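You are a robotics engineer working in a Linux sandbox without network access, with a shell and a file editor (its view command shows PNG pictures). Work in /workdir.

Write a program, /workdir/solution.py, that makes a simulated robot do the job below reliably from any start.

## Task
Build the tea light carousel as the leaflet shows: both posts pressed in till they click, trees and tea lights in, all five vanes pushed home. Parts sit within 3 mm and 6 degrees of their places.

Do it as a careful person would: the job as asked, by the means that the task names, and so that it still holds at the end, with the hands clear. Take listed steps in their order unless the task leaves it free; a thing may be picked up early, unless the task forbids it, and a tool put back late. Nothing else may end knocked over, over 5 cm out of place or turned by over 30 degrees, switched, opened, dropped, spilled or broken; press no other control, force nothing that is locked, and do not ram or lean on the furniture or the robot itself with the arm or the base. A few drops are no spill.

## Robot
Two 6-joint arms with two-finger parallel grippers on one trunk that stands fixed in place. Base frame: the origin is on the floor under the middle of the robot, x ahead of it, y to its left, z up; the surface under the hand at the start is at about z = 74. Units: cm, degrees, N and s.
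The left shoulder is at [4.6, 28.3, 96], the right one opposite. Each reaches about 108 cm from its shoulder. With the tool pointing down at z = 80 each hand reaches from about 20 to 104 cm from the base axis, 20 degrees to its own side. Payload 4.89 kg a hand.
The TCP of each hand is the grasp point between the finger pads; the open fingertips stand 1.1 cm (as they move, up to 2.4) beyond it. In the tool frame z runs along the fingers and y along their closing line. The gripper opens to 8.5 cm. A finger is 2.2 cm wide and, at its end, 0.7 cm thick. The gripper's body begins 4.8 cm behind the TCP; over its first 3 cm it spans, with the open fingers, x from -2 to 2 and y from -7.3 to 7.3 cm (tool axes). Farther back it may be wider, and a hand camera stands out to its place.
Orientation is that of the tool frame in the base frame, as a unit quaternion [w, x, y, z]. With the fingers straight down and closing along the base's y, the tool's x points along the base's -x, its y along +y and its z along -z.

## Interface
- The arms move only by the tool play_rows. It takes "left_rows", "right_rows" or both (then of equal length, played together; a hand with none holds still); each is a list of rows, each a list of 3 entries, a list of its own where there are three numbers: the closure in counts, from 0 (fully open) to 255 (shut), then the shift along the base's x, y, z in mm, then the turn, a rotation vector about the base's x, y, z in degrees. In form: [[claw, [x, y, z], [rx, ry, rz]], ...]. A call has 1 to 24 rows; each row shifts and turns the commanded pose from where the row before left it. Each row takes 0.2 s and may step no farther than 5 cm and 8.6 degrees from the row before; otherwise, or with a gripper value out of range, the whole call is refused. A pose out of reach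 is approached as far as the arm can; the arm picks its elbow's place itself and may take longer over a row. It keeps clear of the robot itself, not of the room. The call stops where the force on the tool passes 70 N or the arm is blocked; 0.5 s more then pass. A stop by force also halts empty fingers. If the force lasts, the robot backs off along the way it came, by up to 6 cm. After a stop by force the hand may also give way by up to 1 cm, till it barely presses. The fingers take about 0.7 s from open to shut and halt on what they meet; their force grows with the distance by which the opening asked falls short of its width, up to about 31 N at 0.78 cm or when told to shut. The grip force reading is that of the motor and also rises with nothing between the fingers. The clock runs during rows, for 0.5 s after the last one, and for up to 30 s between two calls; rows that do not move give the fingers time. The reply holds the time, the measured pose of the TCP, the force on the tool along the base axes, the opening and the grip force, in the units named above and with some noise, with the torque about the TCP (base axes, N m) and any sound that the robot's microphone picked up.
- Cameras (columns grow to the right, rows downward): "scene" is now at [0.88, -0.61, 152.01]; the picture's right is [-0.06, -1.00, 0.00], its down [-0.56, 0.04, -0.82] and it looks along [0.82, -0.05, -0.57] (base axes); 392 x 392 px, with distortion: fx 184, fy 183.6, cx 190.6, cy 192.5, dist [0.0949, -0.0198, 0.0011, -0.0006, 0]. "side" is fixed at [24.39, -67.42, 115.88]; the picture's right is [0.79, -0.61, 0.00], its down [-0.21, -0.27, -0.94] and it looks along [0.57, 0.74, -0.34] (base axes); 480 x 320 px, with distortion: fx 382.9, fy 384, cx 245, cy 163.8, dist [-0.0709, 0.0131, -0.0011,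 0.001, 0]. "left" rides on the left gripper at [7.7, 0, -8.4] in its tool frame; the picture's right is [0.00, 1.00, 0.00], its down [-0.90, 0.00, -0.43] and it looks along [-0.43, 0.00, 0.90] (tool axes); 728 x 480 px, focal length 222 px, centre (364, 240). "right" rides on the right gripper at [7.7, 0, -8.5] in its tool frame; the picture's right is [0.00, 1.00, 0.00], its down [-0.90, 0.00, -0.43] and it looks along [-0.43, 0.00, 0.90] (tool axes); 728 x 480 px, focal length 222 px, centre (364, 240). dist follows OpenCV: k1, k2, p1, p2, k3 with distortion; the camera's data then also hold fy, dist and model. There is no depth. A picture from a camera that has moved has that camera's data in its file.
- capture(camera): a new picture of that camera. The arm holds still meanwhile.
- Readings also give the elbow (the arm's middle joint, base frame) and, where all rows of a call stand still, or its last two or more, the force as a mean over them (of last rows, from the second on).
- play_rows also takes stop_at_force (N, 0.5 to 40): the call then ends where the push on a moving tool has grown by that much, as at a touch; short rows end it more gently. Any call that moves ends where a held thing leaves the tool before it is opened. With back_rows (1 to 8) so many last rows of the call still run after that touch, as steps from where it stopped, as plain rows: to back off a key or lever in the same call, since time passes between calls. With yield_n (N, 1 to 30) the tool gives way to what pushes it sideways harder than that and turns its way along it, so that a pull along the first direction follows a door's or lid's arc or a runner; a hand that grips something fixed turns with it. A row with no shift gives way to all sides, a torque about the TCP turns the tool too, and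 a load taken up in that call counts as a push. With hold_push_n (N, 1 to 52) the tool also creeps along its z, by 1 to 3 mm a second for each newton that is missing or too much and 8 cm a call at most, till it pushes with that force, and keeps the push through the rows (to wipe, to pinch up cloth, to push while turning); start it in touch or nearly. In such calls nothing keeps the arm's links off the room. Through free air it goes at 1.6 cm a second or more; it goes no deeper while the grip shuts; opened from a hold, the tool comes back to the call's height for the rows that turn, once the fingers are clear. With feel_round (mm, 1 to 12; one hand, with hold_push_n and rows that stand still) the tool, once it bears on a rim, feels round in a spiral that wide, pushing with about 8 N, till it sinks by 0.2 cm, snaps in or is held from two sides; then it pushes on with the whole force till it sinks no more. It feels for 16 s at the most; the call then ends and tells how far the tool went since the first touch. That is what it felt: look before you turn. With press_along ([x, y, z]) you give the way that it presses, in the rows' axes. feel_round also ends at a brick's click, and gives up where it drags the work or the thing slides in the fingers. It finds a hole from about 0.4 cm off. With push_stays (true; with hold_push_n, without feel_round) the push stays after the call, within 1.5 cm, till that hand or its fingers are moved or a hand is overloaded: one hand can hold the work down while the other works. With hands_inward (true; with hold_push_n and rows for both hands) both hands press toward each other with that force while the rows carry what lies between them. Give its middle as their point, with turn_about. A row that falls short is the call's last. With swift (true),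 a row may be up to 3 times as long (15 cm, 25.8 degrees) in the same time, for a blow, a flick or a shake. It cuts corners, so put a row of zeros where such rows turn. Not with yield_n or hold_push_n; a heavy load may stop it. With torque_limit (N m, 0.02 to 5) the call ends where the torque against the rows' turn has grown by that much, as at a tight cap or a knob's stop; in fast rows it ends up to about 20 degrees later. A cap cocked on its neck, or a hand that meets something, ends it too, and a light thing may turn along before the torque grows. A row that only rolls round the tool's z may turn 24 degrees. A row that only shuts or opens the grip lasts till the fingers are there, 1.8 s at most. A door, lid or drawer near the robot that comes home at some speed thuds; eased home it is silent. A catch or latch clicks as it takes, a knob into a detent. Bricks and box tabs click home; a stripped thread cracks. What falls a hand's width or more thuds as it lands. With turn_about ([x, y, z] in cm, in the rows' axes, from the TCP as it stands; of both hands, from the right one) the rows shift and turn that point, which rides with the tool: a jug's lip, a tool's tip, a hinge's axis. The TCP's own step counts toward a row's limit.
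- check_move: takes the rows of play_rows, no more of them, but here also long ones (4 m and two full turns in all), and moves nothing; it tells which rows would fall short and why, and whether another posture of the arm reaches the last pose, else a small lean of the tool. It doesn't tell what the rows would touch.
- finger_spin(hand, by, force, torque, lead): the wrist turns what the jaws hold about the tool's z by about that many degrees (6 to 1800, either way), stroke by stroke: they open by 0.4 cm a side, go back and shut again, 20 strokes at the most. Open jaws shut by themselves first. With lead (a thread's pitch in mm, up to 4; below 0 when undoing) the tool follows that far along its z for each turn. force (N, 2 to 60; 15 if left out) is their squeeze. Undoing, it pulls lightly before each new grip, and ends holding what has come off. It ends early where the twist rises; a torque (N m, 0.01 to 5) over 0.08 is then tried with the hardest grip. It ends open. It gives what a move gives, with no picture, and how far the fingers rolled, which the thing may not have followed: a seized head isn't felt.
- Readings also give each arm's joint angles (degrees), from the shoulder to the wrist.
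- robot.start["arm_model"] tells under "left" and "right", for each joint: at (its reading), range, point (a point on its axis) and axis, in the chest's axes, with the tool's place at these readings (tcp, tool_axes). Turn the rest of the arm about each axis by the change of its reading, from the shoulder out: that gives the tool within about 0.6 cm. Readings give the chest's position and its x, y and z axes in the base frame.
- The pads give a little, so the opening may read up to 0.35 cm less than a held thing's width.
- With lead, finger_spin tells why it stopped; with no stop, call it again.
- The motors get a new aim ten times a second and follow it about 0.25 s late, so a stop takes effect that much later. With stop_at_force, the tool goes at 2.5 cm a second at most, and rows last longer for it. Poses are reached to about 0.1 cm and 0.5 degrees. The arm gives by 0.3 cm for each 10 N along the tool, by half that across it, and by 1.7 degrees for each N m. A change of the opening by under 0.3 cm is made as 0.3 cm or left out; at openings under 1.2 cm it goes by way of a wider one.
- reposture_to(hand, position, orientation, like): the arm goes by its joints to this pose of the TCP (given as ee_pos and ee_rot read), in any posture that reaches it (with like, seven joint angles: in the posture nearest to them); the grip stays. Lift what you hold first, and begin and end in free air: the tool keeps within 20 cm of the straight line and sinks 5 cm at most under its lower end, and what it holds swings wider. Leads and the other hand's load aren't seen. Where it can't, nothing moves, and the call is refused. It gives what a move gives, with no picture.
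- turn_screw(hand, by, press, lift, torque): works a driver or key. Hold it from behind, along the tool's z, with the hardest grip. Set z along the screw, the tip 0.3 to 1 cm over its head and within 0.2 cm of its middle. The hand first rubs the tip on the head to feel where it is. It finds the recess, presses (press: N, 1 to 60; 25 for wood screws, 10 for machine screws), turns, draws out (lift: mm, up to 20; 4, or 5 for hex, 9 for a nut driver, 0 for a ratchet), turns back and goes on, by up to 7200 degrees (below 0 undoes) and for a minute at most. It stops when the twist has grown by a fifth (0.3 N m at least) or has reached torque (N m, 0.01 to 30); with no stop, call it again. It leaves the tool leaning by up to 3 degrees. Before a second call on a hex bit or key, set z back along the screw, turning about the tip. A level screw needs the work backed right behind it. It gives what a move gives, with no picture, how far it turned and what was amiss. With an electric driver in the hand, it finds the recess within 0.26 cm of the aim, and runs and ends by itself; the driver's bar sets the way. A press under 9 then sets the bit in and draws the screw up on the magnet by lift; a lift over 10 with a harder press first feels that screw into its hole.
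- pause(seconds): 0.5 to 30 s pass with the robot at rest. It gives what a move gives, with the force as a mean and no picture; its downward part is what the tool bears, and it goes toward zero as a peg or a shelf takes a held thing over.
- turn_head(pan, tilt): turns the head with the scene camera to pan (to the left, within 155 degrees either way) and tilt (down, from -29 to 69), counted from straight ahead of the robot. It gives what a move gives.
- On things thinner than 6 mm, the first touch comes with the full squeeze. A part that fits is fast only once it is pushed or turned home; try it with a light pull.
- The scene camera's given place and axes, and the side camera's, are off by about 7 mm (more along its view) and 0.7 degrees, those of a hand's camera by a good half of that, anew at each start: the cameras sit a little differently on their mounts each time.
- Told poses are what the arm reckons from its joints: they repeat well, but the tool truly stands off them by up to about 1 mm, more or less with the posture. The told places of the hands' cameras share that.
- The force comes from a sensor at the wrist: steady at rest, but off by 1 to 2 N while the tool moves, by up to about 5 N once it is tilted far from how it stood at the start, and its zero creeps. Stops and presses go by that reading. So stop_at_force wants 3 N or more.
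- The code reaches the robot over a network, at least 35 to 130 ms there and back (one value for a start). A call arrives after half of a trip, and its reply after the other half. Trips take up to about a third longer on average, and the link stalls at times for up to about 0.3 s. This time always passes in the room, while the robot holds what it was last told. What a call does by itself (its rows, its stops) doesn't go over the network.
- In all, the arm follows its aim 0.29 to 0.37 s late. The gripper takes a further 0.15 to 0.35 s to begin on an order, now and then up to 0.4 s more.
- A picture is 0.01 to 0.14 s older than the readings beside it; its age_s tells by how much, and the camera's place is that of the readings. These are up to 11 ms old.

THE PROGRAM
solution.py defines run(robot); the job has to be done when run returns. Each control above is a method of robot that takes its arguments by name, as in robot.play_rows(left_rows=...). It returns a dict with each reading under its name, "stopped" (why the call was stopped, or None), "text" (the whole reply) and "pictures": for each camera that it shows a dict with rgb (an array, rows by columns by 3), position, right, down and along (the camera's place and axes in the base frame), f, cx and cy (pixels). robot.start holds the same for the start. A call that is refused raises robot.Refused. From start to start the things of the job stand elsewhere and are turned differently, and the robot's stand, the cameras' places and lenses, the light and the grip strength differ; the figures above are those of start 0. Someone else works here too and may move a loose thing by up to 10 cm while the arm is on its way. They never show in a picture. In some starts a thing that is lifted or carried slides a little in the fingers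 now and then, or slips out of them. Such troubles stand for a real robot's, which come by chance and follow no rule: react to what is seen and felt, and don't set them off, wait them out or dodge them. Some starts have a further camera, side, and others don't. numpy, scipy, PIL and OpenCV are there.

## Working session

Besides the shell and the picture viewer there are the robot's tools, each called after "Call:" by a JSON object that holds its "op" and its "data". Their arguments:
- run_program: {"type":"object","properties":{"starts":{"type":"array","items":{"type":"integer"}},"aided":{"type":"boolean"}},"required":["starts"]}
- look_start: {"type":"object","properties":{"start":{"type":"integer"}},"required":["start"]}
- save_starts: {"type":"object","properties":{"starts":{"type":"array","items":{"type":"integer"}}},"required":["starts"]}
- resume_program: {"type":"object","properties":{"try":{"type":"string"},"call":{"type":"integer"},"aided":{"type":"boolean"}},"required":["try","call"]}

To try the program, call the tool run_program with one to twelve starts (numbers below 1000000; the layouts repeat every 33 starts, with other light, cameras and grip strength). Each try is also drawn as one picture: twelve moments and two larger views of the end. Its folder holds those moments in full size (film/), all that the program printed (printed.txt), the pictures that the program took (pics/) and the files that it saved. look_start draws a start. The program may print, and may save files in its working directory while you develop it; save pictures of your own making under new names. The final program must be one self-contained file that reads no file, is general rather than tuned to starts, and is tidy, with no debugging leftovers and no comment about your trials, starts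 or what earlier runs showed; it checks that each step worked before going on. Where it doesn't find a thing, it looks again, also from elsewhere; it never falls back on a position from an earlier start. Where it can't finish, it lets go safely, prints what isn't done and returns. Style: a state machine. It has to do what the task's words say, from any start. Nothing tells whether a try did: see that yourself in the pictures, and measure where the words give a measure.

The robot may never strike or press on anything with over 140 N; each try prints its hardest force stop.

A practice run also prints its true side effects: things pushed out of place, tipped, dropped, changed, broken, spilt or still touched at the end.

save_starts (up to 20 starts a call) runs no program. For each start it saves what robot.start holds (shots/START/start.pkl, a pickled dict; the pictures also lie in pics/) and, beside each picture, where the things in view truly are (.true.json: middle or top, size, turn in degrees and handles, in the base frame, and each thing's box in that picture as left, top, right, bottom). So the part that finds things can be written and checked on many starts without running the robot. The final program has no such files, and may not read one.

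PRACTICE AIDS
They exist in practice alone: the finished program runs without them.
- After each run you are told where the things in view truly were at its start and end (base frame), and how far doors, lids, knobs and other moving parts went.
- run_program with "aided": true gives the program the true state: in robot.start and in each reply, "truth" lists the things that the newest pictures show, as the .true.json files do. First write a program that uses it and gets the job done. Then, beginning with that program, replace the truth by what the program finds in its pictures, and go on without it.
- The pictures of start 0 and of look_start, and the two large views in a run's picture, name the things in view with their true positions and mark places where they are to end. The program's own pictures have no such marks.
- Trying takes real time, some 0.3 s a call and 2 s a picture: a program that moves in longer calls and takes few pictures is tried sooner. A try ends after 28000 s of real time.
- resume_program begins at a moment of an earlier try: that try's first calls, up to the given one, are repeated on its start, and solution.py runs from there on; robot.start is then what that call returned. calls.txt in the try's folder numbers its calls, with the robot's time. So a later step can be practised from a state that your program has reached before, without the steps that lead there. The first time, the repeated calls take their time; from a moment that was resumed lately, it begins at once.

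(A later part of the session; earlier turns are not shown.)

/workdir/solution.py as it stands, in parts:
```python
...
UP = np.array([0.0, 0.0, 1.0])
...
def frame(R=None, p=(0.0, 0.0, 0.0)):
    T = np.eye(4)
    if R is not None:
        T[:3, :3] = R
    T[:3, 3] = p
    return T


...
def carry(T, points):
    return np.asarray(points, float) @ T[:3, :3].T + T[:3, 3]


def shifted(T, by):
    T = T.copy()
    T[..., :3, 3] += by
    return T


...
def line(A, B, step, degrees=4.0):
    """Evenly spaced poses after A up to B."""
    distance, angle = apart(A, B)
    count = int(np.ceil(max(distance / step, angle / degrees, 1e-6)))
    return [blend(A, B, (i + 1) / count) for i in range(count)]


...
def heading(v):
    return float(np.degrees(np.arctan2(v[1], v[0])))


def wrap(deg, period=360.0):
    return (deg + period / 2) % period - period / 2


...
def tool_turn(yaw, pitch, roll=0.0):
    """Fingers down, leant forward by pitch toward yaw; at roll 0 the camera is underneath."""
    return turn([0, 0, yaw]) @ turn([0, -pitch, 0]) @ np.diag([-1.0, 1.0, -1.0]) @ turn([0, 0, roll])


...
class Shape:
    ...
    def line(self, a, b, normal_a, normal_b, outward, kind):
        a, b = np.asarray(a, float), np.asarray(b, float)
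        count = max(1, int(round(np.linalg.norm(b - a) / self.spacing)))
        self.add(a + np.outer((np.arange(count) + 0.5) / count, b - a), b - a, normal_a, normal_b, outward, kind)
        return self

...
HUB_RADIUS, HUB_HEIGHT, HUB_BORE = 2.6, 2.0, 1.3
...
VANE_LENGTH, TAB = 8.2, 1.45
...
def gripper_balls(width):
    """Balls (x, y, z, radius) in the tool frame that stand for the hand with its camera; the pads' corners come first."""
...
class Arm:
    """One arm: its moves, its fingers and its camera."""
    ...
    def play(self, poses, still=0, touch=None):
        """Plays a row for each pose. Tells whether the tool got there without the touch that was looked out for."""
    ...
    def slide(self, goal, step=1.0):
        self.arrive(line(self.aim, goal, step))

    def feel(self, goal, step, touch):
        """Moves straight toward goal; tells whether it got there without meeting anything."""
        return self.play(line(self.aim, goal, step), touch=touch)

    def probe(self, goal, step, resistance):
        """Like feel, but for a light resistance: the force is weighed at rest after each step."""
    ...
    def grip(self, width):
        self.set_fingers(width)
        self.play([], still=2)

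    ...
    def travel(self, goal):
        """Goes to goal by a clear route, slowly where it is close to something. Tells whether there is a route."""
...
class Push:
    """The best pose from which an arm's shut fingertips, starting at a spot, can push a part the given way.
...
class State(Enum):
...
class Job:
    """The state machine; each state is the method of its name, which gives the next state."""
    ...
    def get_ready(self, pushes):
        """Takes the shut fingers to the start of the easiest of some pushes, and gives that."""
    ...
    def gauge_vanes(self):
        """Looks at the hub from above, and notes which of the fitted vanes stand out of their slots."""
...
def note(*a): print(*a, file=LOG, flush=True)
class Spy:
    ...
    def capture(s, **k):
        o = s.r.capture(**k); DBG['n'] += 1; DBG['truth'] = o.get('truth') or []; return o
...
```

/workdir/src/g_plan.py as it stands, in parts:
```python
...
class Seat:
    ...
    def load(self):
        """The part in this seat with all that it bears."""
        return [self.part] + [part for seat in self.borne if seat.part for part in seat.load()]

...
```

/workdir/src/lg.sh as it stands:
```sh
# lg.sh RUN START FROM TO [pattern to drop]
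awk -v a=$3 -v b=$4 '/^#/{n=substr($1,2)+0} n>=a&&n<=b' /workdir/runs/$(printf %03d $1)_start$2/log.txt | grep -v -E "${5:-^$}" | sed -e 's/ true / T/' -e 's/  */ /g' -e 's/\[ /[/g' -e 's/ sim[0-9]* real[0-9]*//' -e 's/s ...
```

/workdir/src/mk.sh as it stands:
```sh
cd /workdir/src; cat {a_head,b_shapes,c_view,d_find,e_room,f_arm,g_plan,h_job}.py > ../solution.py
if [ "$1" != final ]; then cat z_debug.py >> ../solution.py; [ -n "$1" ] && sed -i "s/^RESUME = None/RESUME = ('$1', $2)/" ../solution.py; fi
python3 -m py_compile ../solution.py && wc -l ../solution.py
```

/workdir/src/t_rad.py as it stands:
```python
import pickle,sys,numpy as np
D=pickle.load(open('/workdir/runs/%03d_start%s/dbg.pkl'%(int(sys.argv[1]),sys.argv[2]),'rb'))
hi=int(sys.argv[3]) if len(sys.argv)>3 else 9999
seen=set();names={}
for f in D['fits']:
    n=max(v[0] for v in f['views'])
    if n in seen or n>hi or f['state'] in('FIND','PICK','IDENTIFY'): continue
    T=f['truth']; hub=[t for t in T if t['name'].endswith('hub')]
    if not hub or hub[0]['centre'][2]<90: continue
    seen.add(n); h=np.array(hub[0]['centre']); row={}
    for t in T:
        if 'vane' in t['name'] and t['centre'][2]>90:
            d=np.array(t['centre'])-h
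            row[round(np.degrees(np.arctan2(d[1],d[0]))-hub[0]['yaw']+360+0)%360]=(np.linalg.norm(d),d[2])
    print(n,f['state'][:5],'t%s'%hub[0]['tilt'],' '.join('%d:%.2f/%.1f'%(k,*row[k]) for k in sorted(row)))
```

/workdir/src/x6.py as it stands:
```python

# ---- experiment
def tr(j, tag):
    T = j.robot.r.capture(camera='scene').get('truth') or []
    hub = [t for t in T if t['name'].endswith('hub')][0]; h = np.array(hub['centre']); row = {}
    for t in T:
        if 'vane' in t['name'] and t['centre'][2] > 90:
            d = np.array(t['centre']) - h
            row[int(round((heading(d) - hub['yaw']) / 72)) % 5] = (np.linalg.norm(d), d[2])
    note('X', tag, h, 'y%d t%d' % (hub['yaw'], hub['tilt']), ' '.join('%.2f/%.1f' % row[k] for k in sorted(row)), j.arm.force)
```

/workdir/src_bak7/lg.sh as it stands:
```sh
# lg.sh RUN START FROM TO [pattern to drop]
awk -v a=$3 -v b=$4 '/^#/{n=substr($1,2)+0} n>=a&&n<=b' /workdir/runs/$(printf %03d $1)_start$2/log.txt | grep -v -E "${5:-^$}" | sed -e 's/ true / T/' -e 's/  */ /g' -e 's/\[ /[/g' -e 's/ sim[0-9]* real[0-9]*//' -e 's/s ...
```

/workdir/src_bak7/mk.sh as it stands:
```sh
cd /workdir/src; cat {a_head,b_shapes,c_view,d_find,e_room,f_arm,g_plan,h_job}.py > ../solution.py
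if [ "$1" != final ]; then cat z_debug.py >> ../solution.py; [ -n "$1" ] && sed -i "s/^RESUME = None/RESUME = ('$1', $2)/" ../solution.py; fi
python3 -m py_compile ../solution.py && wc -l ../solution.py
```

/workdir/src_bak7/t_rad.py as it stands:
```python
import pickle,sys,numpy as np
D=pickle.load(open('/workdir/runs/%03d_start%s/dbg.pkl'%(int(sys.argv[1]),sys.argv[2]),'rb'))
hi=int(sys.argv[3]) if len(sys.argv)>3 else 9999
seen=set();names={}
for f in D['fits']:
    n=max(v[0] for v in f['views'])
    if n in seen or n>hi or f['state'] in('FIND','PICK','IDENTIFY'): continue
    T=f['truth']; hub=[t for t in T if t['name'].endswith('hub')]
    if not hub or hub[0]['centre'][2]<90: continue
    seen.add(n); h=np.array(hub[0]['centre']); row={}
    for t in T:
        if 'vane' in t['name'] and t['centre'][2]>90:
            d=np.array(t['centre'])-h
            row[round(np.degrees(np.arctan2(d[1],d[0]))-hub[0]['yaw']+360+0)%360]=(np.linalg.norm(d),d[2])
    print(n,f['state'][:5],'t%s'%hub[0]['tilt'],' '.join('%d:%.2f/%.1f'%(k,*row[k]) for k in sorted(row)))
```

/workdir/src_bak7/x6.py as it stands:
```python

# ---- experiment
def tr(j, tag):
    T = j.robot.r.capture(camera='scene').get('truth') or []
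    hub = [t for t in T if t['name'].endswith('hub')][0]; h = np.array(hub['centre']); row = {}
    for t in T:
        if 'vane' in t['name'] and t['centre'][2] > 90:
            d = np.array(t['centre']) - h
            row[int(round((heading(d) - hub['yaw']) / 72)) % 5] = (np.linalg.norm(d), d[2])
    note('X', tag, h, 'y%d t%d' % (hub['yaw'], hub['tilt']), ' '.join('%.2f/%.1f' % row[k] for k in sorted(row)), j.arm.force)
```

```bash
cd /workdir/src && grep -E "CHOOSE|plan .*vane" ../runs/036_start99/log.txt | sed -n '/vane/,$p' | head -12 | cut -c1-120;  bash lg.sh 36 99 560 600 'xx' 140 | tail -42; python3 t_rad.py 36 99 610 | tail -16
```

```text
   plan right vane [ 78.81 -24.54  75.88] -> [83.75 -1.33 93.43] cost 0.9 pitch 6
#406 CHOOSE sim871 real1144
   plan right vane [ 89.82 -31.51  75.88] -> [84.56 -1.14 93.44] cost 0.8 pitch 6
#454 CHOOSE sim956 real1280
   plan right vane [ 89.78 -17.52  75.91] -> [84.37 -0.95 93.55] cost 0.8 pitch 6
#500 CHOOSE sim1045 real1435
   plan right vane [ 78.84 -31.55  75.82] -> [84.5  -0.82 93.53] cost 0.8 pitch 6
#546 CHOOSE sim1130 real1584
   plan right vane [ 89.84 -24.51  75.85] -> [84.71 -0.87 93.49] cost 0.9 pitch 6
#599 CHOOSE sim1224 real1781
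   plan right vane [88.62 -1.73 93.74] -> [84.8  -0.25 93.6 ] cost 0.9 pitch 6
#609 CHOOSE sim1249 real1817
 #568 r 3 [87.47, -6.94, 95.3] [0.75, -1.87, -1.46] w 3.59 
 #569 r 6 [88.2, -7.99, 95.3] [-0.12, 0.16, -2.03] w 3.59 
 !!! MISS vane
#569 ALIGN  f183 fit vane v[571] s0.79 [88.05 -6.29 93.65] t28.2 y-57 d[-0. -0. 0.01] r0.1 T[88.1 -6.2 93.6] t28 y-58.0
 f184 best hub v[571] s0.52 [83.75 0.22 93.43] t2.3 y159 d[-0.24 0.06 -0. ] r0.0 T[83.7 0.3 93.4] t5 y-55.0
 target [87.52 -7.13 95.27] way [0.54 -0.84 0.03]
#571 INSERT  #572 r 5 [87.61, -7.33, 95.44] [0.14, -0.07, -1.29] w 3.59 
 #573 r 3 [87.54, -7.27, 95.46] [0.14, -0.41, -1.45] w 3.59 
 #574 r 3 [87.47, -7.12, 95.46] [-0.16, -0.34, -1.54] w 3.59 
 #575 r 3 [87.37, -7.02, 95.47] [0.2, -0.23, -1.58] w 3.59 
 #576 r 3 [87.29, -6.89, 95.45] [-0.47, -0.49, -1.5] w 3.59 
 #577 r 3 [87.18, -6.78, 95.45] [-0.32, -0.32, -1.45] w 3.59 
 #578 r 3 [87.09, -6.68, 95.45] [0.07, 0.42, -1.33] w 3.59 
 #579 r 3 [87.02, -6.49, 95.49] [-0.47, 0.05, -1.79] w 3.59 
 #580 r 3 [86.95, -6.38, 95.46] [-0.34, -0.02, -1.81] w 3.59 
 #581 r 3 [86.85, -6.27, 95.47] [-0.55, 0.4, -1.78] w 3.59 
 #582 r 3 [86.79, -6.15, 95.45] [-0.06, -0.03, -1.69] w 3.59 
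 #583 r 3 [86.69, -6.07, 95.45] [0.04, -0.21, -1.27] w 3.59 
 #584 r 3 [86.61, -5.94, 95.45] [-0.2, -0.37, -1.12] w 3.59 
 #585 r 3 [86.55, -5.84, 95.42] [0.36, -2.06, -0.63] w 3.59 
#585 TURN_HUB  #586 r 20 [90.23, -2.95, 95.15] [-0.1, 0.3, -2.05] w 3.59 
 #587 r 3 [90.13, -2.93, 95.17] [0.25, 0.18, -2.45] w 3.59 
 #588 r 3 [90.03, -2.89, 95.16] [0.16, 0.12, -2.42] w 3.59 
 #589 r 3 [89.87, -2.84, 95.14] [-0.37, 0.46, -2.42] w 3.59 
 #590 r 3 [89.79, -2.84, 95.16] [0.6, 0.28, -2.2] w 3.59 
 #591 r 3 [89.72, -2.82, 95.15] [2.22, -0.39, -1.78] w 3.59 
 #592 r 1 [89.84, -2.82, 95.26] [-0.5, -0.3, -2.7] w 3.59 
#592 RELEASE #595 CHECK  f185 best base+3 v[597, 599] s0.65 [83.89 -0.09 76.51] t0.1 y-0 d[-0.06 -0.03 0.03] r0.0 T[83.8 0. 76.4] t0 y-90.0
 f186 best hub+5 v[597, 599] s0.63 [83.63 0.18 93.39] t2.1 y-163 d[-0.22 0.24 -0.13] r2.4 T[83.6 0.3 93.4] t2 y-19.0
 f187 best hub v[597, 599] s0.49 [83.61 0.18 93.5 ] t6.5 y-164 d[-0.02 -0. 0.11] r4.6 T[83.6 0.3 93.4] t2 y-19.0
 f188 settle vane v[597, 599] s0.78 [88.69 -1.56 93.53] t28.5 y-18 d[0.07 0.16 -0.21] r5.5 T[88.7 -1.4 93.4] t29 y-19.0
#599 CHOOSE  plan right vane [88.62 -1.73 93.74] -> [84.8 -0.25 93.6 ] cost 0.9 pitch 6
#599 PUSH_HOME  #600 r 2 [88.35, -10.4, 96.1] [-1.07, 1.02, -2.06] w 0.0 
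 #601 r 17 [71.62, -3.13, 93.62] [-0.02, 0.65, -0.96] w 0.0 
 #602 r 6 [72.95, -2.73, 93.66] [-0.16, -0.6, -1.25] w 0.0 
 #603 r 3 [73.05, -2.65, 93.68] [0.12, -0.1, -1.56] w 0.0 
 #604 r 3 [73.24, -2.69, 93.69] [0.42, -0.21, -1.92] w 0.0 
 #605 r 3 [73.33, -2.59, 93.66] [0.3, 0.22, -1.46] w 0.0 
 #606 r 3 [73.48, -2.54, 93.65] [-0.77, 0.04, -0.46] w 0.0 
 #607 r 3 [73.61, -2.54, 93.66] [-2.12, -0.43, -0.22] w 0.0 
 #608 r 4 [73.13, -2.71, 93.7] [0.3, 0.3, -1.6] w 0.0 
 #609 r 10 [71.6, -3.12, 97.61] [0.4, -0.56, -1.91] w 0.0 
362 AIM t0 
375 ALIGN t0 72:7.94/-0.1
406 CHECK t4 72:5.43/-0.5
410 AIM t4 72:5.43/-0.5
423 ALIGN t4 72:5.43/-0.5 144:7.74/-0.2
454 CHECK t5 71:5.38/-0.7 144:5.33/-0.3
459 AIM t5 71:5.38/-0.7 144:5.33/-0.3
472 ALIGN t5 70:5.42/-0.7 144:5.26/-0.4 217:7.81/0.5
500 CHECK t5 71:5.42/-0.4 143:5.38/-0.6 216:5.35/-0.2
504 AIM t5 71:5.42/-0.4 143:5.38/-0.6 216:5.35/-0.2
517 ALIGN t5 71:5.42/-0.4 143:5.38/-0.6 216:5.35/-0.2 289:7.78/0.5
546 CHECK t3 70:5.44/-0.3 143:5.34/-0.5 215:5.39/-0.3 287:5.47/0.0
550 AIM t3 70:5.44/-0.3 143:5.34/-0.5 215:5.39/-0.3 287:5.47/0.0
563 ALIGN t3 0:7.74/0.1 70:5.44/-0.3 143:5.34/-0.5 215:5.39/-0.3 287:5.39/0.0
571 ALIGN t5 71:5.51/-0.1 144:5.42/-0.5 216:5.43/-0.5 287:5.34/0.0 359:7.85/0.2
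599 CHECK t2 1:5.38/0.0 71:5.57/-0.4 143:5.57/-0.5 215:5.52/-0.3 287:5.41/-0.2
```

```bash
cd /workdir/src && bash mk.sh 036_start99 546; cat x6.py >> ../solution.py; cat > x7.py <<'E'
_play2 = Arm.play
J = []
def play2(s, poses, still=0, touch=None):
    poses = list(poses)
    if DBG['state'] == 'TURN_HUB' and len(poses) > 6:
        for i in range(0, len(poses), 4): r = play2(s, poses[i:i + 4], 0, touch)
        return _play2(s, [], still)
    r = _play2(s, poses, still, touch)
    if DBG['state'] in ('INSERT', 'TURN_HUB', 'RELEASE'): tr(J[0], DBG['state'])
    return r
Arm.play = play2
_init = Job.__init__
def init(self, robot): _init(self, robot); J.append(self)
Job.__init__ = init
Job.check = lambda self: State.DONE
E
cat x7.py >> ../solution.py
```

```text
2269 ../solution.py
```

Call:
{"op": "resume_program", "data": {"try": "036_start99", "call": 546, "aided": true}}

```text
start 99: the program ran to its end; ended at 1303 s after 136 calls; force stops 0; side effects: none; picture: runs/040_start99/film.png
truly, at the start (base frame, cm): carousel turntable middle [73.7, 25.9, 76.5], turned 100.0 degrees; wooden tree middle [78.0, 34.0, 77.5], turned 178.0 degrees; beeswax tea light middle [68.4, -19.0, 75.7], turned -90.0 degrees; wooden tree middle [82.0, 16.9, 77.5], turned 5.0 degrees; beeswax tea light middle [75.2, -38.1, 75.4], turned 61.0 degrees; carousel bridge middle [64.9, -6.7, 75.4], turned -107.0 degrees; carousel spindle middle [90.4, 26.0, 82.4], turned -90.0 degrees; carousel hub middle [79.6, -14.5, 75.9], turned -176.0 degrees; carousel vane middle [89.7, -17.5, 75.7], turned 0.0 degrees; carousel vane middle [89.7, -24.5, 75.7], turned 0.0 degrees; carousel vane middle [89.7, -31.5, 75.7], turned 0.0 degrees; carousel vane middle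 [78.7, -24.5, 75.7], turned 0.0 degrees; carousel vane middle [78.7, -31.5, 75.7], turned 0.0 degrees; carousel post middle [90.4, 33.0, 81.7], turned -90.0 degrees; carousel post middle [90.4, 19.0, 81.7], turned -90.0 degrees
truly, at the end (base frame, cm): carousel turntable middle [83.9, 0.0, 78.6], turned 93.0 degrees; wooden tree middle [84.1, -2.9, 80.5], turned 145.0 degrees; beeswax tea light middle [90.7, -0.1, 77.7], turned -79.0 degrees; wooden tree middle [83.7, 2.9, 80.5], turned -4.0 degrees; beeswax tea light middle [76.8, 0.0, 77.7], turned 101.0 degrees; carousel bridge middle [83.8, 0.1, 88.4], turned -90.0 degrees; carousel spindle middle [83.9, 0.0, 86.2], turned -129.0 degrees; carousel hub middle [83.8, 0.0, 93.4], turned -18.0 degrees; carousel vane middle [78.6, -1.6, 93.1], turned -164.0 degrees; carousel vane middle [88.9, -1.7, 93.2], turned -19.0 degrees; carousel vane middle [80.7, 4.5, 93.1], turned 124.0 degrees; carousel vane middle [87.2, 4.4, 93.2], turned 52.0 degrees; carousel vane middle [83.8, -5.4, 93.2], turned -91.0 degrees; carousel post middle [83.8, 7.2, 82.4], turned -109.0 degrees; carousel post middle [83.8, -7.2, 82.4], turned -103.0 degrees; carousel base middle [83.8, 0.0, 76.4], turned -90.0 degrees
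miss vane; miss vane; miss vane; calls 640 sim 1302 real 1953
```

```bash
cd /workdir/src && grep -E "^X|!!!" ../runs/040_start99/log.txt | sed 's/  */ /g' | cut -c1-150
```

```text
X INSERT [83.6 0.3 93.4] y-53 t5 7.16/0.5 5.44/0.0 5.43/-0.6 5.47/-0.6 5.44/0.0 [-0.17 -0.47 -1.26]
X INSERT [83.6 0.3 93.4] y-53 t5 7.02/0.5 5.44/0.0 5.43/-0.6 5.47/-0.6 5.44/0.0 [ 0.28 -0.4 -1.59]
X INSERT [83.6 0.3 93.4] y-53 t5 6.74/0.5 5.44/0.0 5.43/-0.6 5.47/-0.6 5.44/0.0 [ 0.36 -0.36 -1.92]
X INSERT [83.6 0.3 93.4] y-53 t5 6.66/0.5 5.44/0.0 5.43/-0.6 5.50/-0.6 5.36/0.0 [ 0.26 -0.97 -1.41]
X INSERT [83.5 0.4 93.4] y-53 t5 6.65/0.4 5.44/0.0 5.43/-0.6 5.41/-0.6 5.44/0.0 [ 1.54 -2.17 -1.59]
X INSERT [83.6 0.3 93.4] y-53 t6 7.66/0.5 5.44/0.0 5.43/-0.6 5.50/-0.6 5.44/0.0 [-0.22 0.16 -2.37]
 !!! MISS vane
X INSERT [83.6 0.3 93.4] y-53 t6 7.02/0.5 5.44/0.0 5.43/-0.6 5.50/-0.6 5.44/0.0 [ 0.35 0.07 -1.9 ]
X INSERT [83.6 0.3 93.4] y-53 t6 6.88/0.5 5.44/0.0 5.43/-0.6 5.50/-0.6 5.44/0.0 [ 0.29 -0.05 -2.06]
X INSERT [83.6 0.3 93.4] y-53 t6 6.75/0.6 5.44/0.0 5.43/-0.6 5.50/-0.6 5.44/0.0 [ 0.12 0. -1.77]
X INSERT [83.5 0.4 93.4] y-53 t6 6.74/0.5 5.44/0.0 5.33/-0.6 5.41/-0.6 5.38/0.0 [ 0.59 -1.1 -2.22]
X INSERT [83.5 0.4 93.4] y-53 t5 6.66/0.5 5.44/0.0 5.43/-0.6 5.50/-0.6 5.36/0.0 [ 1.8 -2.24 -1.83]
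X INSERT [83.6 0.3 93.4] y-53 t6 7.66/0.5 5.47/0.0 5.43/-0.6 5.49/-0.7 5.38/0.0 [-0.91 0.57 -0.62]
 !!! MISS vane
X INSERT [83.6 0.3 93.4] y-53 t6 7.01/0.4 5.47/0.0 5.43/-0.6 5.49/-0.7 5.38/0.0 [-0.57 -0.21 -1.52]
X INSERT [83.6 0.3 93.4] y-53 t6 6.79/0.4 5.47/0.0 5.43/-0.6 5.49/-0.7 5.38/0.0 [-0.77 -0.35 -1.56]
X INSERT [83.6 0.3 93.4] y-53 t6 6.65/0.4 5.47/0.0 5.43/-0.6 5.49/-0.7 5.38/0.0 [ 0.29 -0.21 -1.15]
X INSERT [83.5 0.4 93.4] y-54 t5 6.71/0.4 5.51/0.0 5.44/-0.6 5.41/-0.6 5.44/-0.1 [ 0.68 -0.68 -0.44]
X INSERT [83.6 0.3 93.4] y-53 t5 7.79/0.4 5.47/0.0 5.43/-0.6 5.50/-0.6 5.44/-0.1 [-0.61 -0.12 -1.76]
 !!! MISS vane
X INSERT [83.6 0.3 93.4] y-53 t5 7.05/0.6 5.47/0.0 5.43/-0.6 5.50/-0.6 5.44/-0.1 [-0.94 0.23 -1.73]
X INSERT [83.6 0.3 93.4] y-53 t5 6.89/0.6 5.47/0.0 5.43/-0.6 5.50/-0.6 5.44/-0.1 [-0.71 -0.04 -1.28]
X INSERT [83.6 0.3 93.4] y-53 t5 6.75/0.6 5.47/0.0 5.43/-0.6 5.50/-0.6 5.44/-0.1 [-0.21 -0.22 -1.51]
X INSERT [83.6 0.3 93.4] y-53 t5 6.61/0.6 5.47/0.0 5.43/-0.6 5.50/-0.6 5.44/-0.1 [-0.1 -0.11 -1.37]
X INSERT [83.6 0.3 93.4] y-54 t5 6.47/0.6 5.44/0.0 5.43/-0.6 5.50/-0.6 5.36/0.0 [-0.54 -0.12 -1.34]
X INSERT [83.6 0.3 93.4] y-54 t6 6.33/0.6 5.44/0.0 5.43/-0.6 5.50/-0.6 5.36/0.0 [-0.74 -0.3 -0.84]
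X INSERT [83.6 0.3 93.4] y-54 t6 6.19/0.6 5.41/0.0 5.43/-0.6 5.50/-0.6 5.36/0.0 [-0.72 -0.46 -1.11]
X INSERT [83.6 0.3 93.4] y-54 t6 6.05/0.6 5.41/0.0 5.45/-0.7 5.45/-0.7 5.42/0.0 [-0.57 -0.11 -1.12]
X INSERT [83.6 0.3 93.4] y-54 t5 5.82/0.5 5.41/-0.1 5.43/-0.6 5.44/-0.6 5.42/0.0 [-0.02 0.34 -1.53]
X INSERT [83.6 0.3 93.4] y-54 t5 5.68/0.5 5.41/-0.1 5.43/-0.6 5.50/-0.6 5.36/0.0 [-0.6 0.22 -1.81]
X INSERT [83.6 0.3 93.4] y-54 t6 5.60/0.5 5.44/-0.1 5.43/-0.6 5.50/-0.6 5.36/0.0 [ 0.1 -0.11 -1.82]
X INSERT [83.6 0.3 93.4] y-54 t6 5.46/0.5 5.41/-0.1 5.45/-0.7 5.54/-0.6 5.42/0.0 [ 0.18 -0.01 -1.63]
X INSERT [83.5 0.4 93.4] y-54 t6 5.46/0.5 5.51/-0.2 5.35/-0.7 5.41/-0.6 5.36/0.1 [ 0.66 -0.61 -1.41]
X TURN_HUB [83.8 0.2 93.4] y-52 t1 5.36/0.1 5.38/-0.3 5.41/-0.3 5.54/-0.2 5.38/-0.1 [ 0. 0.7 -0.5]
X TURN_HUB [83.9 0.1 93.4] y-47 t2 5.38/-0.1 5.51/-0.3 5.43/-0.1 5.51/-0.1 5.42/-0.2 [-0.5 -0.2 0.7]
X TURN_HUB [83.9 0.2 93.4] y-36 t2 5.44/-0.1 5.47/-0.3 5.44/-0.1 5.40/-0.1 5.38/-0.2 [-0.6 -0.2 -0.2]
X TURN_HUB [83.9 0.2 93.4] y-26 t3 5.41/-0.1 5.52/-0.3 5.50/-0.1 5.47/0.0 5.37/-0.3 [-0.5 0.6 0.7]
X TURN_HUB [83.9 0.2 93.4] y-21 t3 5.41/-0.1 5.43/-0.5 5.49/-0.1 5.46/0.1 5.42/-0.3 [-0.1 0.6 -0.2]
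X TURN_HUB [83.8 0.3 93.4] y-21 t3 5.41/-0.1 5.48/-0.4 5.44/-0.1 5.48/0.1 5.42/-0.3 [-0.17 0.03 -1.25]
X TURN_HUB [83.7 0.3 93.4] y-20 t3 5.41/-0.1 5.43/-0.5 5.49/-0.1 5.48/0.1 5.42/-0.3 [-0.33 0. -0.58]
X TURN_HUB [83.6 0.3 93.4] y-20 t3 5.41/-0.1 5.42/-0.4 5.49/-0.1 5.48/0.1 5.42/-0.3 [ 0.72 -0.58 0.26]
X TURN_HUB [83.7 0.3 93.4] y-20 t3 5.41/-0.1 5.42/-0.4 5.49/-0.1 5.48/0.1 5.42/-0.3 [-0.4 0. -0.7]
X RELEASE [83.6 0.3 93.4] y-20 t2 5.41/-0.1 5.48/-0.4 5.49/-0.1 5.48/0.0 5.41/-0.2 [ 0.9 -0.6 -1. ]
X RELEASE [83.8 0. 93.4] y-18 t0 5.38/-0.2 5.56/-0.2 5.47/-0.3 5.45/-0.3 5.40/-0.2 [ 0.12 0.21 -1.6 ]
X RELEASE [83.8 0. 93.4] y-18 t0 5.38/-0.2 5.56/-0.2 5.47/-0.3 5.45/-0.3 5.40/-0.2 [-0.65 0.95 -2.52]
```

```bash
cd /workdir/src && python3 - <<'E'
import re,numpy as np
np.set_printoptions(suppress=True,precision=2,linewidth=200)
L=open('/workdir/runs/039_start99/log.txt').read().split('\n')
rows=[];b=None
def flush():
    global rows
    if rows:
        P=np.array(rows); w=np.array([np.cos(np.radians(b)),np.sin(np.radians(b)),0]); M=np.array([w,np.cross([0,0,1],w),[0,0,1]])
        for r in P[1:]: print('   ',M@(r[:3]-P[0,:3]),M@(r[3:]-P[0,3:]),end='')
        print()
    rows=[]
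st=''
for l in L:
    if l.startswith('#'): flush(); st=l.split()[1]
    if l.startswith('X pushing'): b=float(l.split()[3]); print(l[:20])
    if st=='TURN_HUB' and l.startswith('    #'): print(l)
    m=re.match(r'    #\d+ \w (\d+) (.*) w',l)
    if m and st=='PUSH_HOME' and m.group(1)=='3' and ' w 0' in l: rows.append([float(x) for x in re.findall(r'[-\d.]+',m.group(2))])
    if l.startswith('X after'): rows=rows[:1]+rows[-6:]
E
bash lg.sh 39 99 697 720 xx 150 | grep -v "^ #"
```

```text
X pushing 3 56.38183
    [-0.55  0.   -0.02] [-0.09  0.18 -0.01]    [-0.62 -0.02 -0.01] [-0.01  0.37  0.07]    [-0.79  0.   -0.02] [ 0.02  0.72 -0.52]    [-0.85 -0.02  0.  ] [ 0.64  0.48 -0.21]    [-0.93  0.02  0.  ] [1.79 0.56 0.13]    [-0.98  0.07  0.01] [2.64 0.6  0.23]
X pushing 0 -158.614
    [-0.5   0.04  0.01] [-0.1  -0.73 -0.01]    [-0.6   0.09 -0.01] [ 0.48 -0.63 -0.08]    [-0.74  0.04  0.  ] [ 0.31 -0.23  0.2 ]    [-0.81  0.08  0.01] [ 0.68 -0.51  0.41]    [-0.91  0.03  0.01] [ 1.54 -0.54  0.4 ]    [-0.97  0.1   0.01] [ 2.24 -0.57  0.61]
X pushing 0 -158.617
    [-0.59 -0.02 -0.01] [-0.07 -0.1   0.44]    [-0.61  0.03  0.02] [0.68 0.03 0.76]    [-0.75 -0.03 -0.01] [1.16 0.18 0.86]    [-0.79  0.04  0.  ] [0.99 0.5  0.87]    [-0.92 -0.    0.02] [0.82 0.28 0.24]    [-0.96  0.05  0.06] [1.91 0.07 0.31]
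X pushing 3 52.62759
    [-0.64 -0.01  0.06] [ 0.72 -0.73  0.19]    [-0.71  0.07  0.06] [ 1.1  -0.92  0.36]    [-0.77  0.02  0.03] [ 1.08 -0.54  0.01]    [-0.89  0.06  0.06] [ 1.07 -1.08  0.14]    [-0.98  0.    0.04] [ 1.55 -0.91  0.02]    [-1.08  0.05  0.05] [ 2.82 -0.4  -0.08]
    #707 r 24 [84.49, -7.08, 95.04] [-0.4, 0.2, 0.1] w 3.59  
    #708 r 14 [80.2, -6.12, 95.0] [-0.44, -0.16, 0.35] w 3.59  
    #709 r 3 [80.28, -5.97, 95.01] [-0.31, 0.06, 0.73] w 3.59  
    #710 r 3 [80.28, -5.85, 95.04] [-0.69, -0.32, 0.75] w 3.59  
    #711 r 3 [80.4, -5.76, 95.03] [-0.86, -0.8, 0.68] w 3.59  
    #712 r 3 [80.41, -5.66, 95.06] [-1.4, -2.67, 1.2] w 3.59  
    #713 r 1 [80.4, -5.71, 95.03] [-1.1, -0.3, 0.1] w 3.59  
X pushing 3 -45.5952
    [-0.31  0.03  0.01] [0.04 0.44 0.89]    [-0.38 -0.07  0.03] [-0.06  0.13  0.95]    [-0.52 -0.03  0.04] [0.52 0.51 1.13]    [-0.57 -0.02  0.04] [1.05 0.58 0.76]    [-0.69 -0.04  0.01] [2.47 0.65 0.87]    [-0.74 -0.01  0.03] [3.36 0.76 0.94]
X pushing 4 27.17358
    [-3.36 -0.07 -0.34] [ 0.4  -0.23  0.02]    [-3.36 -0.07 -0.35] [ 0.34 -0.26  0.06]    [-3.49 -0.07 -0.33] [ 1.32  0.05 -0.04]    [-3.59 -0.06 -0.34] [ 0.44 -0.19 -0.06]    [-3.7  -0.05 -0.36] [2.15 0.14 0.21]    [-3.76 -0.06 -0.36] [3.3  0.26 0.31]
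#697 CHOOSE  plan right vane [88.82 -1.47 93.2 ] -> [84.88 -0.51 93.29] cost 0.9 pitch 6
#698 AIM  f81 best base+3 v[700, 702] s0.62 [83.91 -0.13 76.42] t0.1 y-0 d[0.19 -0.18 -0.03] r0.3 T[83.8 0. 76.4] t0 y-90.0
 f82 best hub+5 v[700, 702] s0.65 [83.74 -0.31 93.47] t4.5 y-159 d[-0.11 0.04 0.11] r0.4 T[83.7 -0.2 93.4] t1 y-13.0
 f83 best hub v[700, 702] s0.39 [83.74 -0.31 93.45] t2.7 y-159 d[0. 0. -0.03] r2.3 T[83.7 -0.2 93.4] t1 y-13.0
#702 PICK  f84 fit vane v[704] s0.72 [88.9 -1.62 93.36] t31.4 y-14 d[-0.02 -0.05 0.04] r0.4 T[88.9 -1.5 93.2] t31 y-15.0
 f85 fit vane v[704] s0.72 [88.9 -1.62 93.36] t31.4 y-14 d[-0.02 -0.05 0.04] r0.4 T[88.9 -1.5 93.2] t31 y-15.0
#706 TURN_HUB  #707 r 24 [84.49, -7.08, 95.04] [-0.4, 0.2, 0.1] w 3.59 
#713 RELEASE #716 CHECK  f86 best base+3 v[718, 720] s0.71 [83.94 -0.09 76.43] t0.1 y-0 d[0.03 0.05 0.01] r0.1 T[83.8 0. 76.4] t0 y-90.0
 f87 best hub+5 v[718, 720] s0.59 [83.89 -0.05 93.42] t5.0 y99 d[-0.02 0.02 -0.02] r5.8 T[83.9 0.1 93.4] t0 y-114.0
 f88 best hub v[718, 720] s0.53 [83.91 0.02 93.44] t1.2 y98 d[0.02 0.07 0.03] r5.6 T[83.9 0.1 93.4] t0 y-114.0
 f89 fit vane v[718, 720] s0.79 [81.72 -4.87 93.33] t30.4 y-114 d[0.39 -0.18 0.03] r5.3 T[81.7 -4.8 93.3] t30 y-114.0
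 f90 settle vane v[718, 720] s0.79 [81.72 -4.87 93.34] t30.2 y-114 d[0.39 -0.18 0.03] r5.4 T[81.7 -4.8 93.3] t30 y-114.0
 !!! SETBACK in CHECK 1
#720 CHOOSE  plan right vane [81.33 -4.68 93.31] -> [84.79 -0.89 93.47] cost 0.9 pitch 6
#720 PUSH_HOME X before [83.9 0.1 93.4] y-114 t0 5.37/-0.1 5.59/-0.3 5.64/-0.3 5.40/-0.2 5.45/-0.2 [-0.3 0.95 -1.37]
X pushing 3 -45.59522115324236 [-0.01, 0.0, -0.0, 0.19, 0.24]
X after [83.6 0.3 93.4] y-114 t1 5.37/-0.1 5.59/-0.1 5.69/-0.3 5.40/-0.3 5.44/-0.3 [-1.19 0.79 -2.04]
```

```bash
cd /workdir && ls; ls shots | head -3; python3 - <<'E'
import json,glob
f=sorted(glob.glob('/workdir/shots/0/pics/*scene.true.json'))[0]
d=json.load(open(f)); 
d=d if isinstance(d,list) else d.get('things',d)
for t in d:
    if any(k in t['name'] for k in('vane','hub','leaf','base')): print(t)
E
ls runs/040_start99 | grep -v '^v[0-9]'; ls v | head -80 | tr '\n' ' '
```

```text
__pycache__
pics
runs
shots
solution.py
src
src_bak7
start0
v
0
1
10
{'name': 'carousel hub', 'centre': [79.6, -14.5, 75.9], 'size': [5.1, 5.2, 2.0], 'yaw': -176.0, 'tilt': 0, 'foot_top_z': [74.9, 76.9], 'box': [202, 216, 212, 225]}
{'name': 'carousel vane', 'centre': [89.7, -17.5, 75.7], 'size': [8.2, 3.6, 0.3], 'yaw': 0.0, 'tilt': 0, 'foot_top_z': [75.6, 75.9], 'box': [206, 206, 212, 214]}
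{'name': 'carousel vane', 'centre': [89.7, -24.5, 75.7], 'size': [8.2, 3.6, 0.3], 'yaw': 0.0, 'tilt': 0, 'foot_top_z': [75.6, 75.9], 'box': [216, 205, 223, 213]}
{'name': 'carousel vane', 'centre': [89.7, -31.5, 75.7], 'size': [8.2, 3.6, 0.3], 'yaw': 0.0, 'tilt': 0, 'foot_top_z': [75.6, 75.9], 'box': [227, 204, 234, 213]}
{'name': 'carousel vane', 'centre': [78.7, -24.5, 75.7], 'size': [8.2, 3.6, 0.3], 'yaw': 0.0, 'tilt': 0, 'foot_top_z': [75.6, 75.9], 'box': [219, 217, 227, 227]}
{'name': 'carousel vane', 'centre': [78.7, -31.5, 75.7], 'size': [8.2, 3.6, 0.3], 'yaw': 0.0, 'tilt': 0, 'foot_top_z': [75.6, 75.9], 'box': [231, 216, 239, 226]}
calls.txt
dbg.pkl
film
film.png
log.txt
pics
printed.txt
solution.py
0_left.png 0_right.png 0_scene.png 0_side.png a.png b.png clut1.png clut22.png clut23.png clut24.png clut3.png clut6.png clut9.png mounts25.pkl o.png room1.pkl room22.pkl room23.pkl room24.pkl room3.pkl room6.pkl room9.pkl show.png sides0.png sides1.png 
```

View /workdir/runs/039_start99/film.png

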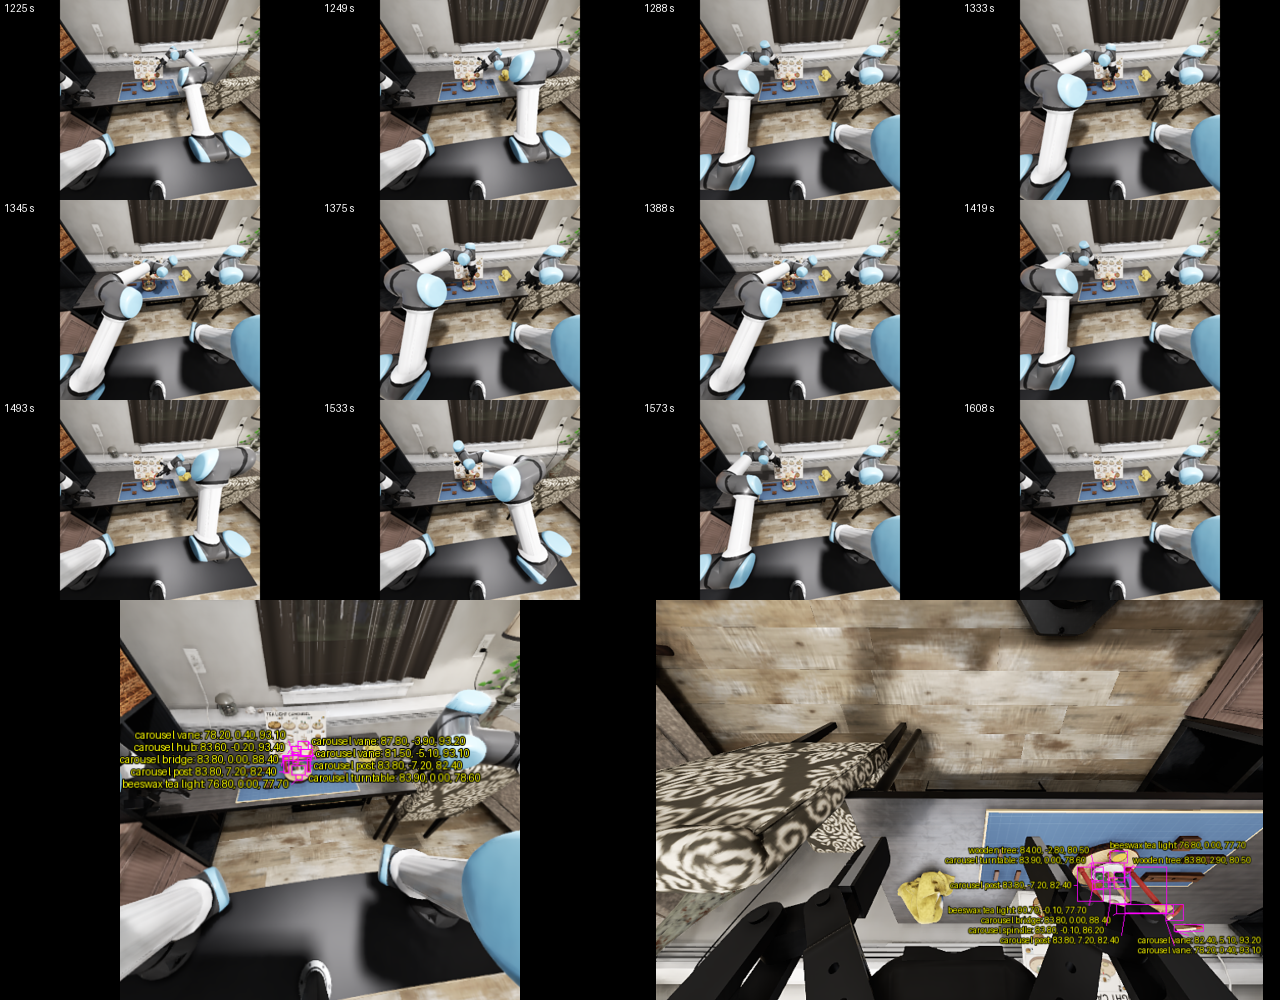

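```bash
cd /workdir/src && cat x5.py; cat t_vane2.py; ls -la ../pics | head; ls ../runs | tr '\n' ' '
```

```text
_turn = Job.turn_hub
def _exp(self):
    arm, seat, hub = self.arm, self.seat, self.seat.bearer
    if sum(bool(s.part) for s in hub.borne) < 3: return _turn(self)
    left = self.arms[0]
    R = tool_turn(-50, 25); eye = hub.part.middle + [-9, 15, 15]
    print(left.travel(frame(R, eye - R @ MOUNT[:3, 3])))
    fitted = [s for s in hub.borne if s.part]
    def measure(tag):
        v = left.picture(); out = []
        p, s = fit(SHAPES['hub'], hub.part.pose, [v], leeway((0.4, 0.4, 0.03), 3.0, 0.1), WIDE, [s.part for s in fitted])
        T = [np.array(t['centre']) for t in DBG['truth'] if 'vane' in t['name'] and t['centre'][2] > 85]
        H = [t for t in DBG['truth'] if 'hub' in t['name']][0]
        for st in fitted:
            q, s2 = fit(SHAPES['vane'], p @ st.place @ VANE_SAG, [v], leeway(0.3, 3.0), WIDE, [Thing('hub', p)])
            m = carry(q, (4.1, 0, 0)); t = min(T, key=lambda t: np.linalg.norm(t - m))
            out.append('%.0f:%.2f/%.2f' % (st.bearing, np.linalg.norm(m - carry(p, UP)), np.linalg.norm(t - H['centre'])))
        print(tag, H['centre'][:2], 't', H['tilt'], ' '.join(out))
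    measure('inserted')
    home = arm.pose
    arm.play([shifted(arm.pose, 0.5 * seat.way_out)], still=2); measure('back')
    for k in range(3):
        arm.probe(shifted(arm.aim, -1.2 * seat.way_out), 0.15, 1.2); measure('probe %.1f' % np.linalg.norm(arm.force))
        arm.play(line(arm.aim, shifted(arm.pose, 0.5 * seat.way_out), 0.4 if k < 2 else 0.08), still=2); measure('back')
    c = hub.part.middle; A = arm.aim
    for k in range(2):
        arm.play([yawed(a, c) @ frame(None, -c) @ A for a in list(range(-3, -31, -3)) + [-30] * 3 + list(range(-27, 1, 3))], still=2); measure('swing')
    for k in range(2):
        held, arm.held = arm.held, None
        arm.grip(4.7); measure('open'); arm.grip(0); measure('shut'); arm.held = held
    return State.DONE
Job.turn_hub = _exp
exec(open('/workdir/src/dev.py').read())
V=views33(22)
vs=[V['vane%d'%i] for i in range(9)]
def vane(x):
    L,tab,tw,cw,sw,w1,x1,w2,paint,th=x
    half=[(0,cw),(0.2,tw),(tab,tw),(tab,sw),(tab+0.25,sw+0.25),(x1,w1),(L-0.25,w2),(L,w2-0.2)]
    s=Shape(0.12).prism([(a,-b) for a,b in half]+half[::-1],-th,th)
    s.line((paint,-1.5,th),(paint,1.5,th),UP,UP,(1,0,0),PAINT)
    return s
def make(x): return [(vane(x[6:]),nudge(frame(None,[74.6,-24.53,75.75]),x[:6]))]
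x0=[0,0,0,0,0,0, 8.15,1.45,0.6,0.45,0.92,1.78,4.42,1.73,6.55,0.15]
x=shapefit(make,x0,vs,sigmas=(2,1.5,1,0.7,0.7),prior=[1]*3+[3]*3+[0.3]*9+[0.02]); print(x.round(3))
sh,T=make(x)[0]
mont([overlay(v,[(sh,T)],scale=None,size=(500,420),name=str(i)) for i,v in enumerate(vs)],3,'/workdir/v/o.png')
total 8
drwxr-xr-x  2 agent agent 4096 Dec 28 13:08 .
drwxr-xr-x 10 agent agent 4096 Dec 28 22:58 ..
003_start1 004_start0 005_start0 006_start0 007_start0 008_start0 009_start0 010_start0 011_start0 012_start0 012_start1 012_start2 012_start3 012_start33 012_start4 012_start66 012_start99 013_start33 014_start33 015_start33 016_start33 017_start33 018_start33 019_start33 020_start33 021_start33 022_start33 023_start33 024_start33 025_start1 025_start22 025_start23 025_start24 025_start3 025_start6 025_start9 026_start33 027_start33 028_start33 029_start33 030_start33 031_start33 032_start33 033_start33 034_start33 035_start33 036_start0 036_start1 036_start22 036_start23 036_start5 036_start99 037_start99 038_start5 039_start99 040_start99 
```

```bash
cd /workdir/src && bash mk.sh 036_start99 599; cat > x8.py <<'E'

def tr(j, tag):
    T = j.robot.r.capture(camera='right').get('truth') or []
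    hub = [t for t in T if t['name'].endswith('hub')][0]; h = np.array(hub['centre']); row = {}
    for t in T:
        if 'vane' in t['name'] and t['centre'][2] > 90:
            d = np.array(t['centre']) - h
            row[int(round(heading(d)))] = (np.linalg.norm(d), d[2])
    note('X', tag, h, 'y%d t%d' % (hub['yaw'], hub['tilt']), ' '.join('%d:%.2f/%.1f' % (k, *row[k]) for k in sorted(row)), j.arm.force)
def choose(self):
    DBG['v'] = True
    left, right = self.arms
    for s in self.hub.borne: s.part.pose = s.rest
    self.gauge_vanes()
    seat = min(self.hub.borne, key=lambda s: abs(wrap(s.bearing + 90)))
    push = self.get_ready([Push(right, seat, carry(seat.part.pose, (VANE_LENGTH + 3, 0, 0)), -3 * seat.way_out)])
    tr(self, 'start')
    R = tool_turn(-50, 20); low = gripper_balls(0)[:8, :3] @ R.T; low = low[low[:, 2] < low[:, 2].min() + 0.01].mean(0)
    top = frame(R, carry(self.hub.part.pose, (HUB_HEIGHT + 1.5) * UP) - low)
    left.grip(0); note('X travel', left.travel(top))
    left.feel(shifted(top, -2.5 * UP), 0.1, 4.0); tr(self, 'touch')
    left.play(line(left.aim, shifted(left.aim, -0.7 * UP), 0.1), still=2); tr(self, 'pressed')
    right.slide(shifted(push.tool, -2.3 * seat.way_out), 0.4)
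    right.probe(shifted(push.tool, -4.4 * seat.way_out), 0.1, 2.0); tr(self, 'probe')
    rest = right.force
    for k in range(14):
        right.play([shifted(right.aim, -0.08 * seat.way_out)], still=2)
        if k % 4 == 3: tr(self, 'k%d' % k)
        if np.linalg.norm(right.force) > 22: break
    tr(self, 'end')
    right.play(line(right.aim, push.tool, 0.15)); left.play(line(left.aim, top, 0.1), still=2); tr(self, 'free')
    return State.DONE
Job.choose = choose
E
cat x8.py >> ../solution.py
```

```text
2269 ../solution.py
```

Call:
{"op": "resume_program", "data": {"try": "036_start99", "call": 599, "aided": true}}

```text
start 99: the program ran to its end; ended at 1307 s after 49 calls; force stops 0; side effects: none; picture: runs/041_start99/film.png
truly, at the start (base frame, cm): carousel turntable middle [73.7, 25.9, 76.5], turned 100.0 degrees; wooden tree middle [78.0, 34.0, 77.5], turned 178.0 degrees; beeswax tea light middle [68.4, -19.0, 75.7], turned -90.0 degrees; wooden tree middle [82.0, 16.9, 77.5], turned 5.0 degrees; beeswax tea light middle [75.2, -38.1, 75.4], turned 61.0 degrees; carousel bridge middle [64.9, -6.7, 75.4], turned -107.0 degrees; carousel spindle middle [90.4, 26.0, 82.4], turned -90.0 degrees; carousel hub middle [79.6, -14.5, 75.9], turned -176.0 degrees; carousel vane middle [89.7, -17.5, 75.7], turned 0.0 degrees; carousel vane middle [89.7, -24.5, 75.7], turned 0.0 degrees; carousel vane middle [89.7, -31.5, 75.7], turned 0.0 degrees; carousel vane middle [78.7, -24.5, 75.7], turned 0.0 degrees; carousel vane middle [78.7, -31.5, 75.7], turned 0.0 degrees; carousel post middle [90.4, 33.0, 81.7], turned -90.0 degrees; carousel post middle [90.4, 19.0, 81.7], turned -90.0 degrees
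truly, at the end (base frame, cm): carousel turntable middle [83.9, 0.2, 78.6], turned 93.0 degrees; wooden tree middle [84.1, -2.7, 80.5], turned 145.0 degrees; beeswax tea light middle [90.7, 0.2, 77.7], turned -78.0 degrees; wooden tree middle [83.8, 3.1, 80.5], turned -4.0 degrees; beeswax tea light middle [76.9, 0.1, 77.7], turned 102.0 degrees; carousel bridge middle [83.9, 0.3, 88.4], turned -90.0 degrees; carousel spindle middle [83.8, 0.3, 86.2], turned -136.0 degrees; carousel hub middle [83.6, 0.4, 93.4], turned -20.0 degrees; carousel vane middle [78.3, -1.0, 93.1], turned -166.0 degrees; carousel vane middle [88.7, -1.5, 93.3], turned -22.0 degrees; carousel vane middle [80.6, 5.1, 93.0], turned 122.0 degrees; carousel vane middle [83.4, -5.0, 93.3], turned -94.0 degrees; carousel post middle [83.9, 7.4, 82.4], turned -108.0 degrees; carousel post middle [84.0, -7.0, 82.4], turned -102.0 degrees; carousel base middle [83.9, 0.2, 76.4], turned -90.0 degrees; carousel project board middle [80.4, 0.0, 75.1], turned -90.0 degrees
calls 639 sim 1307 real 299
```

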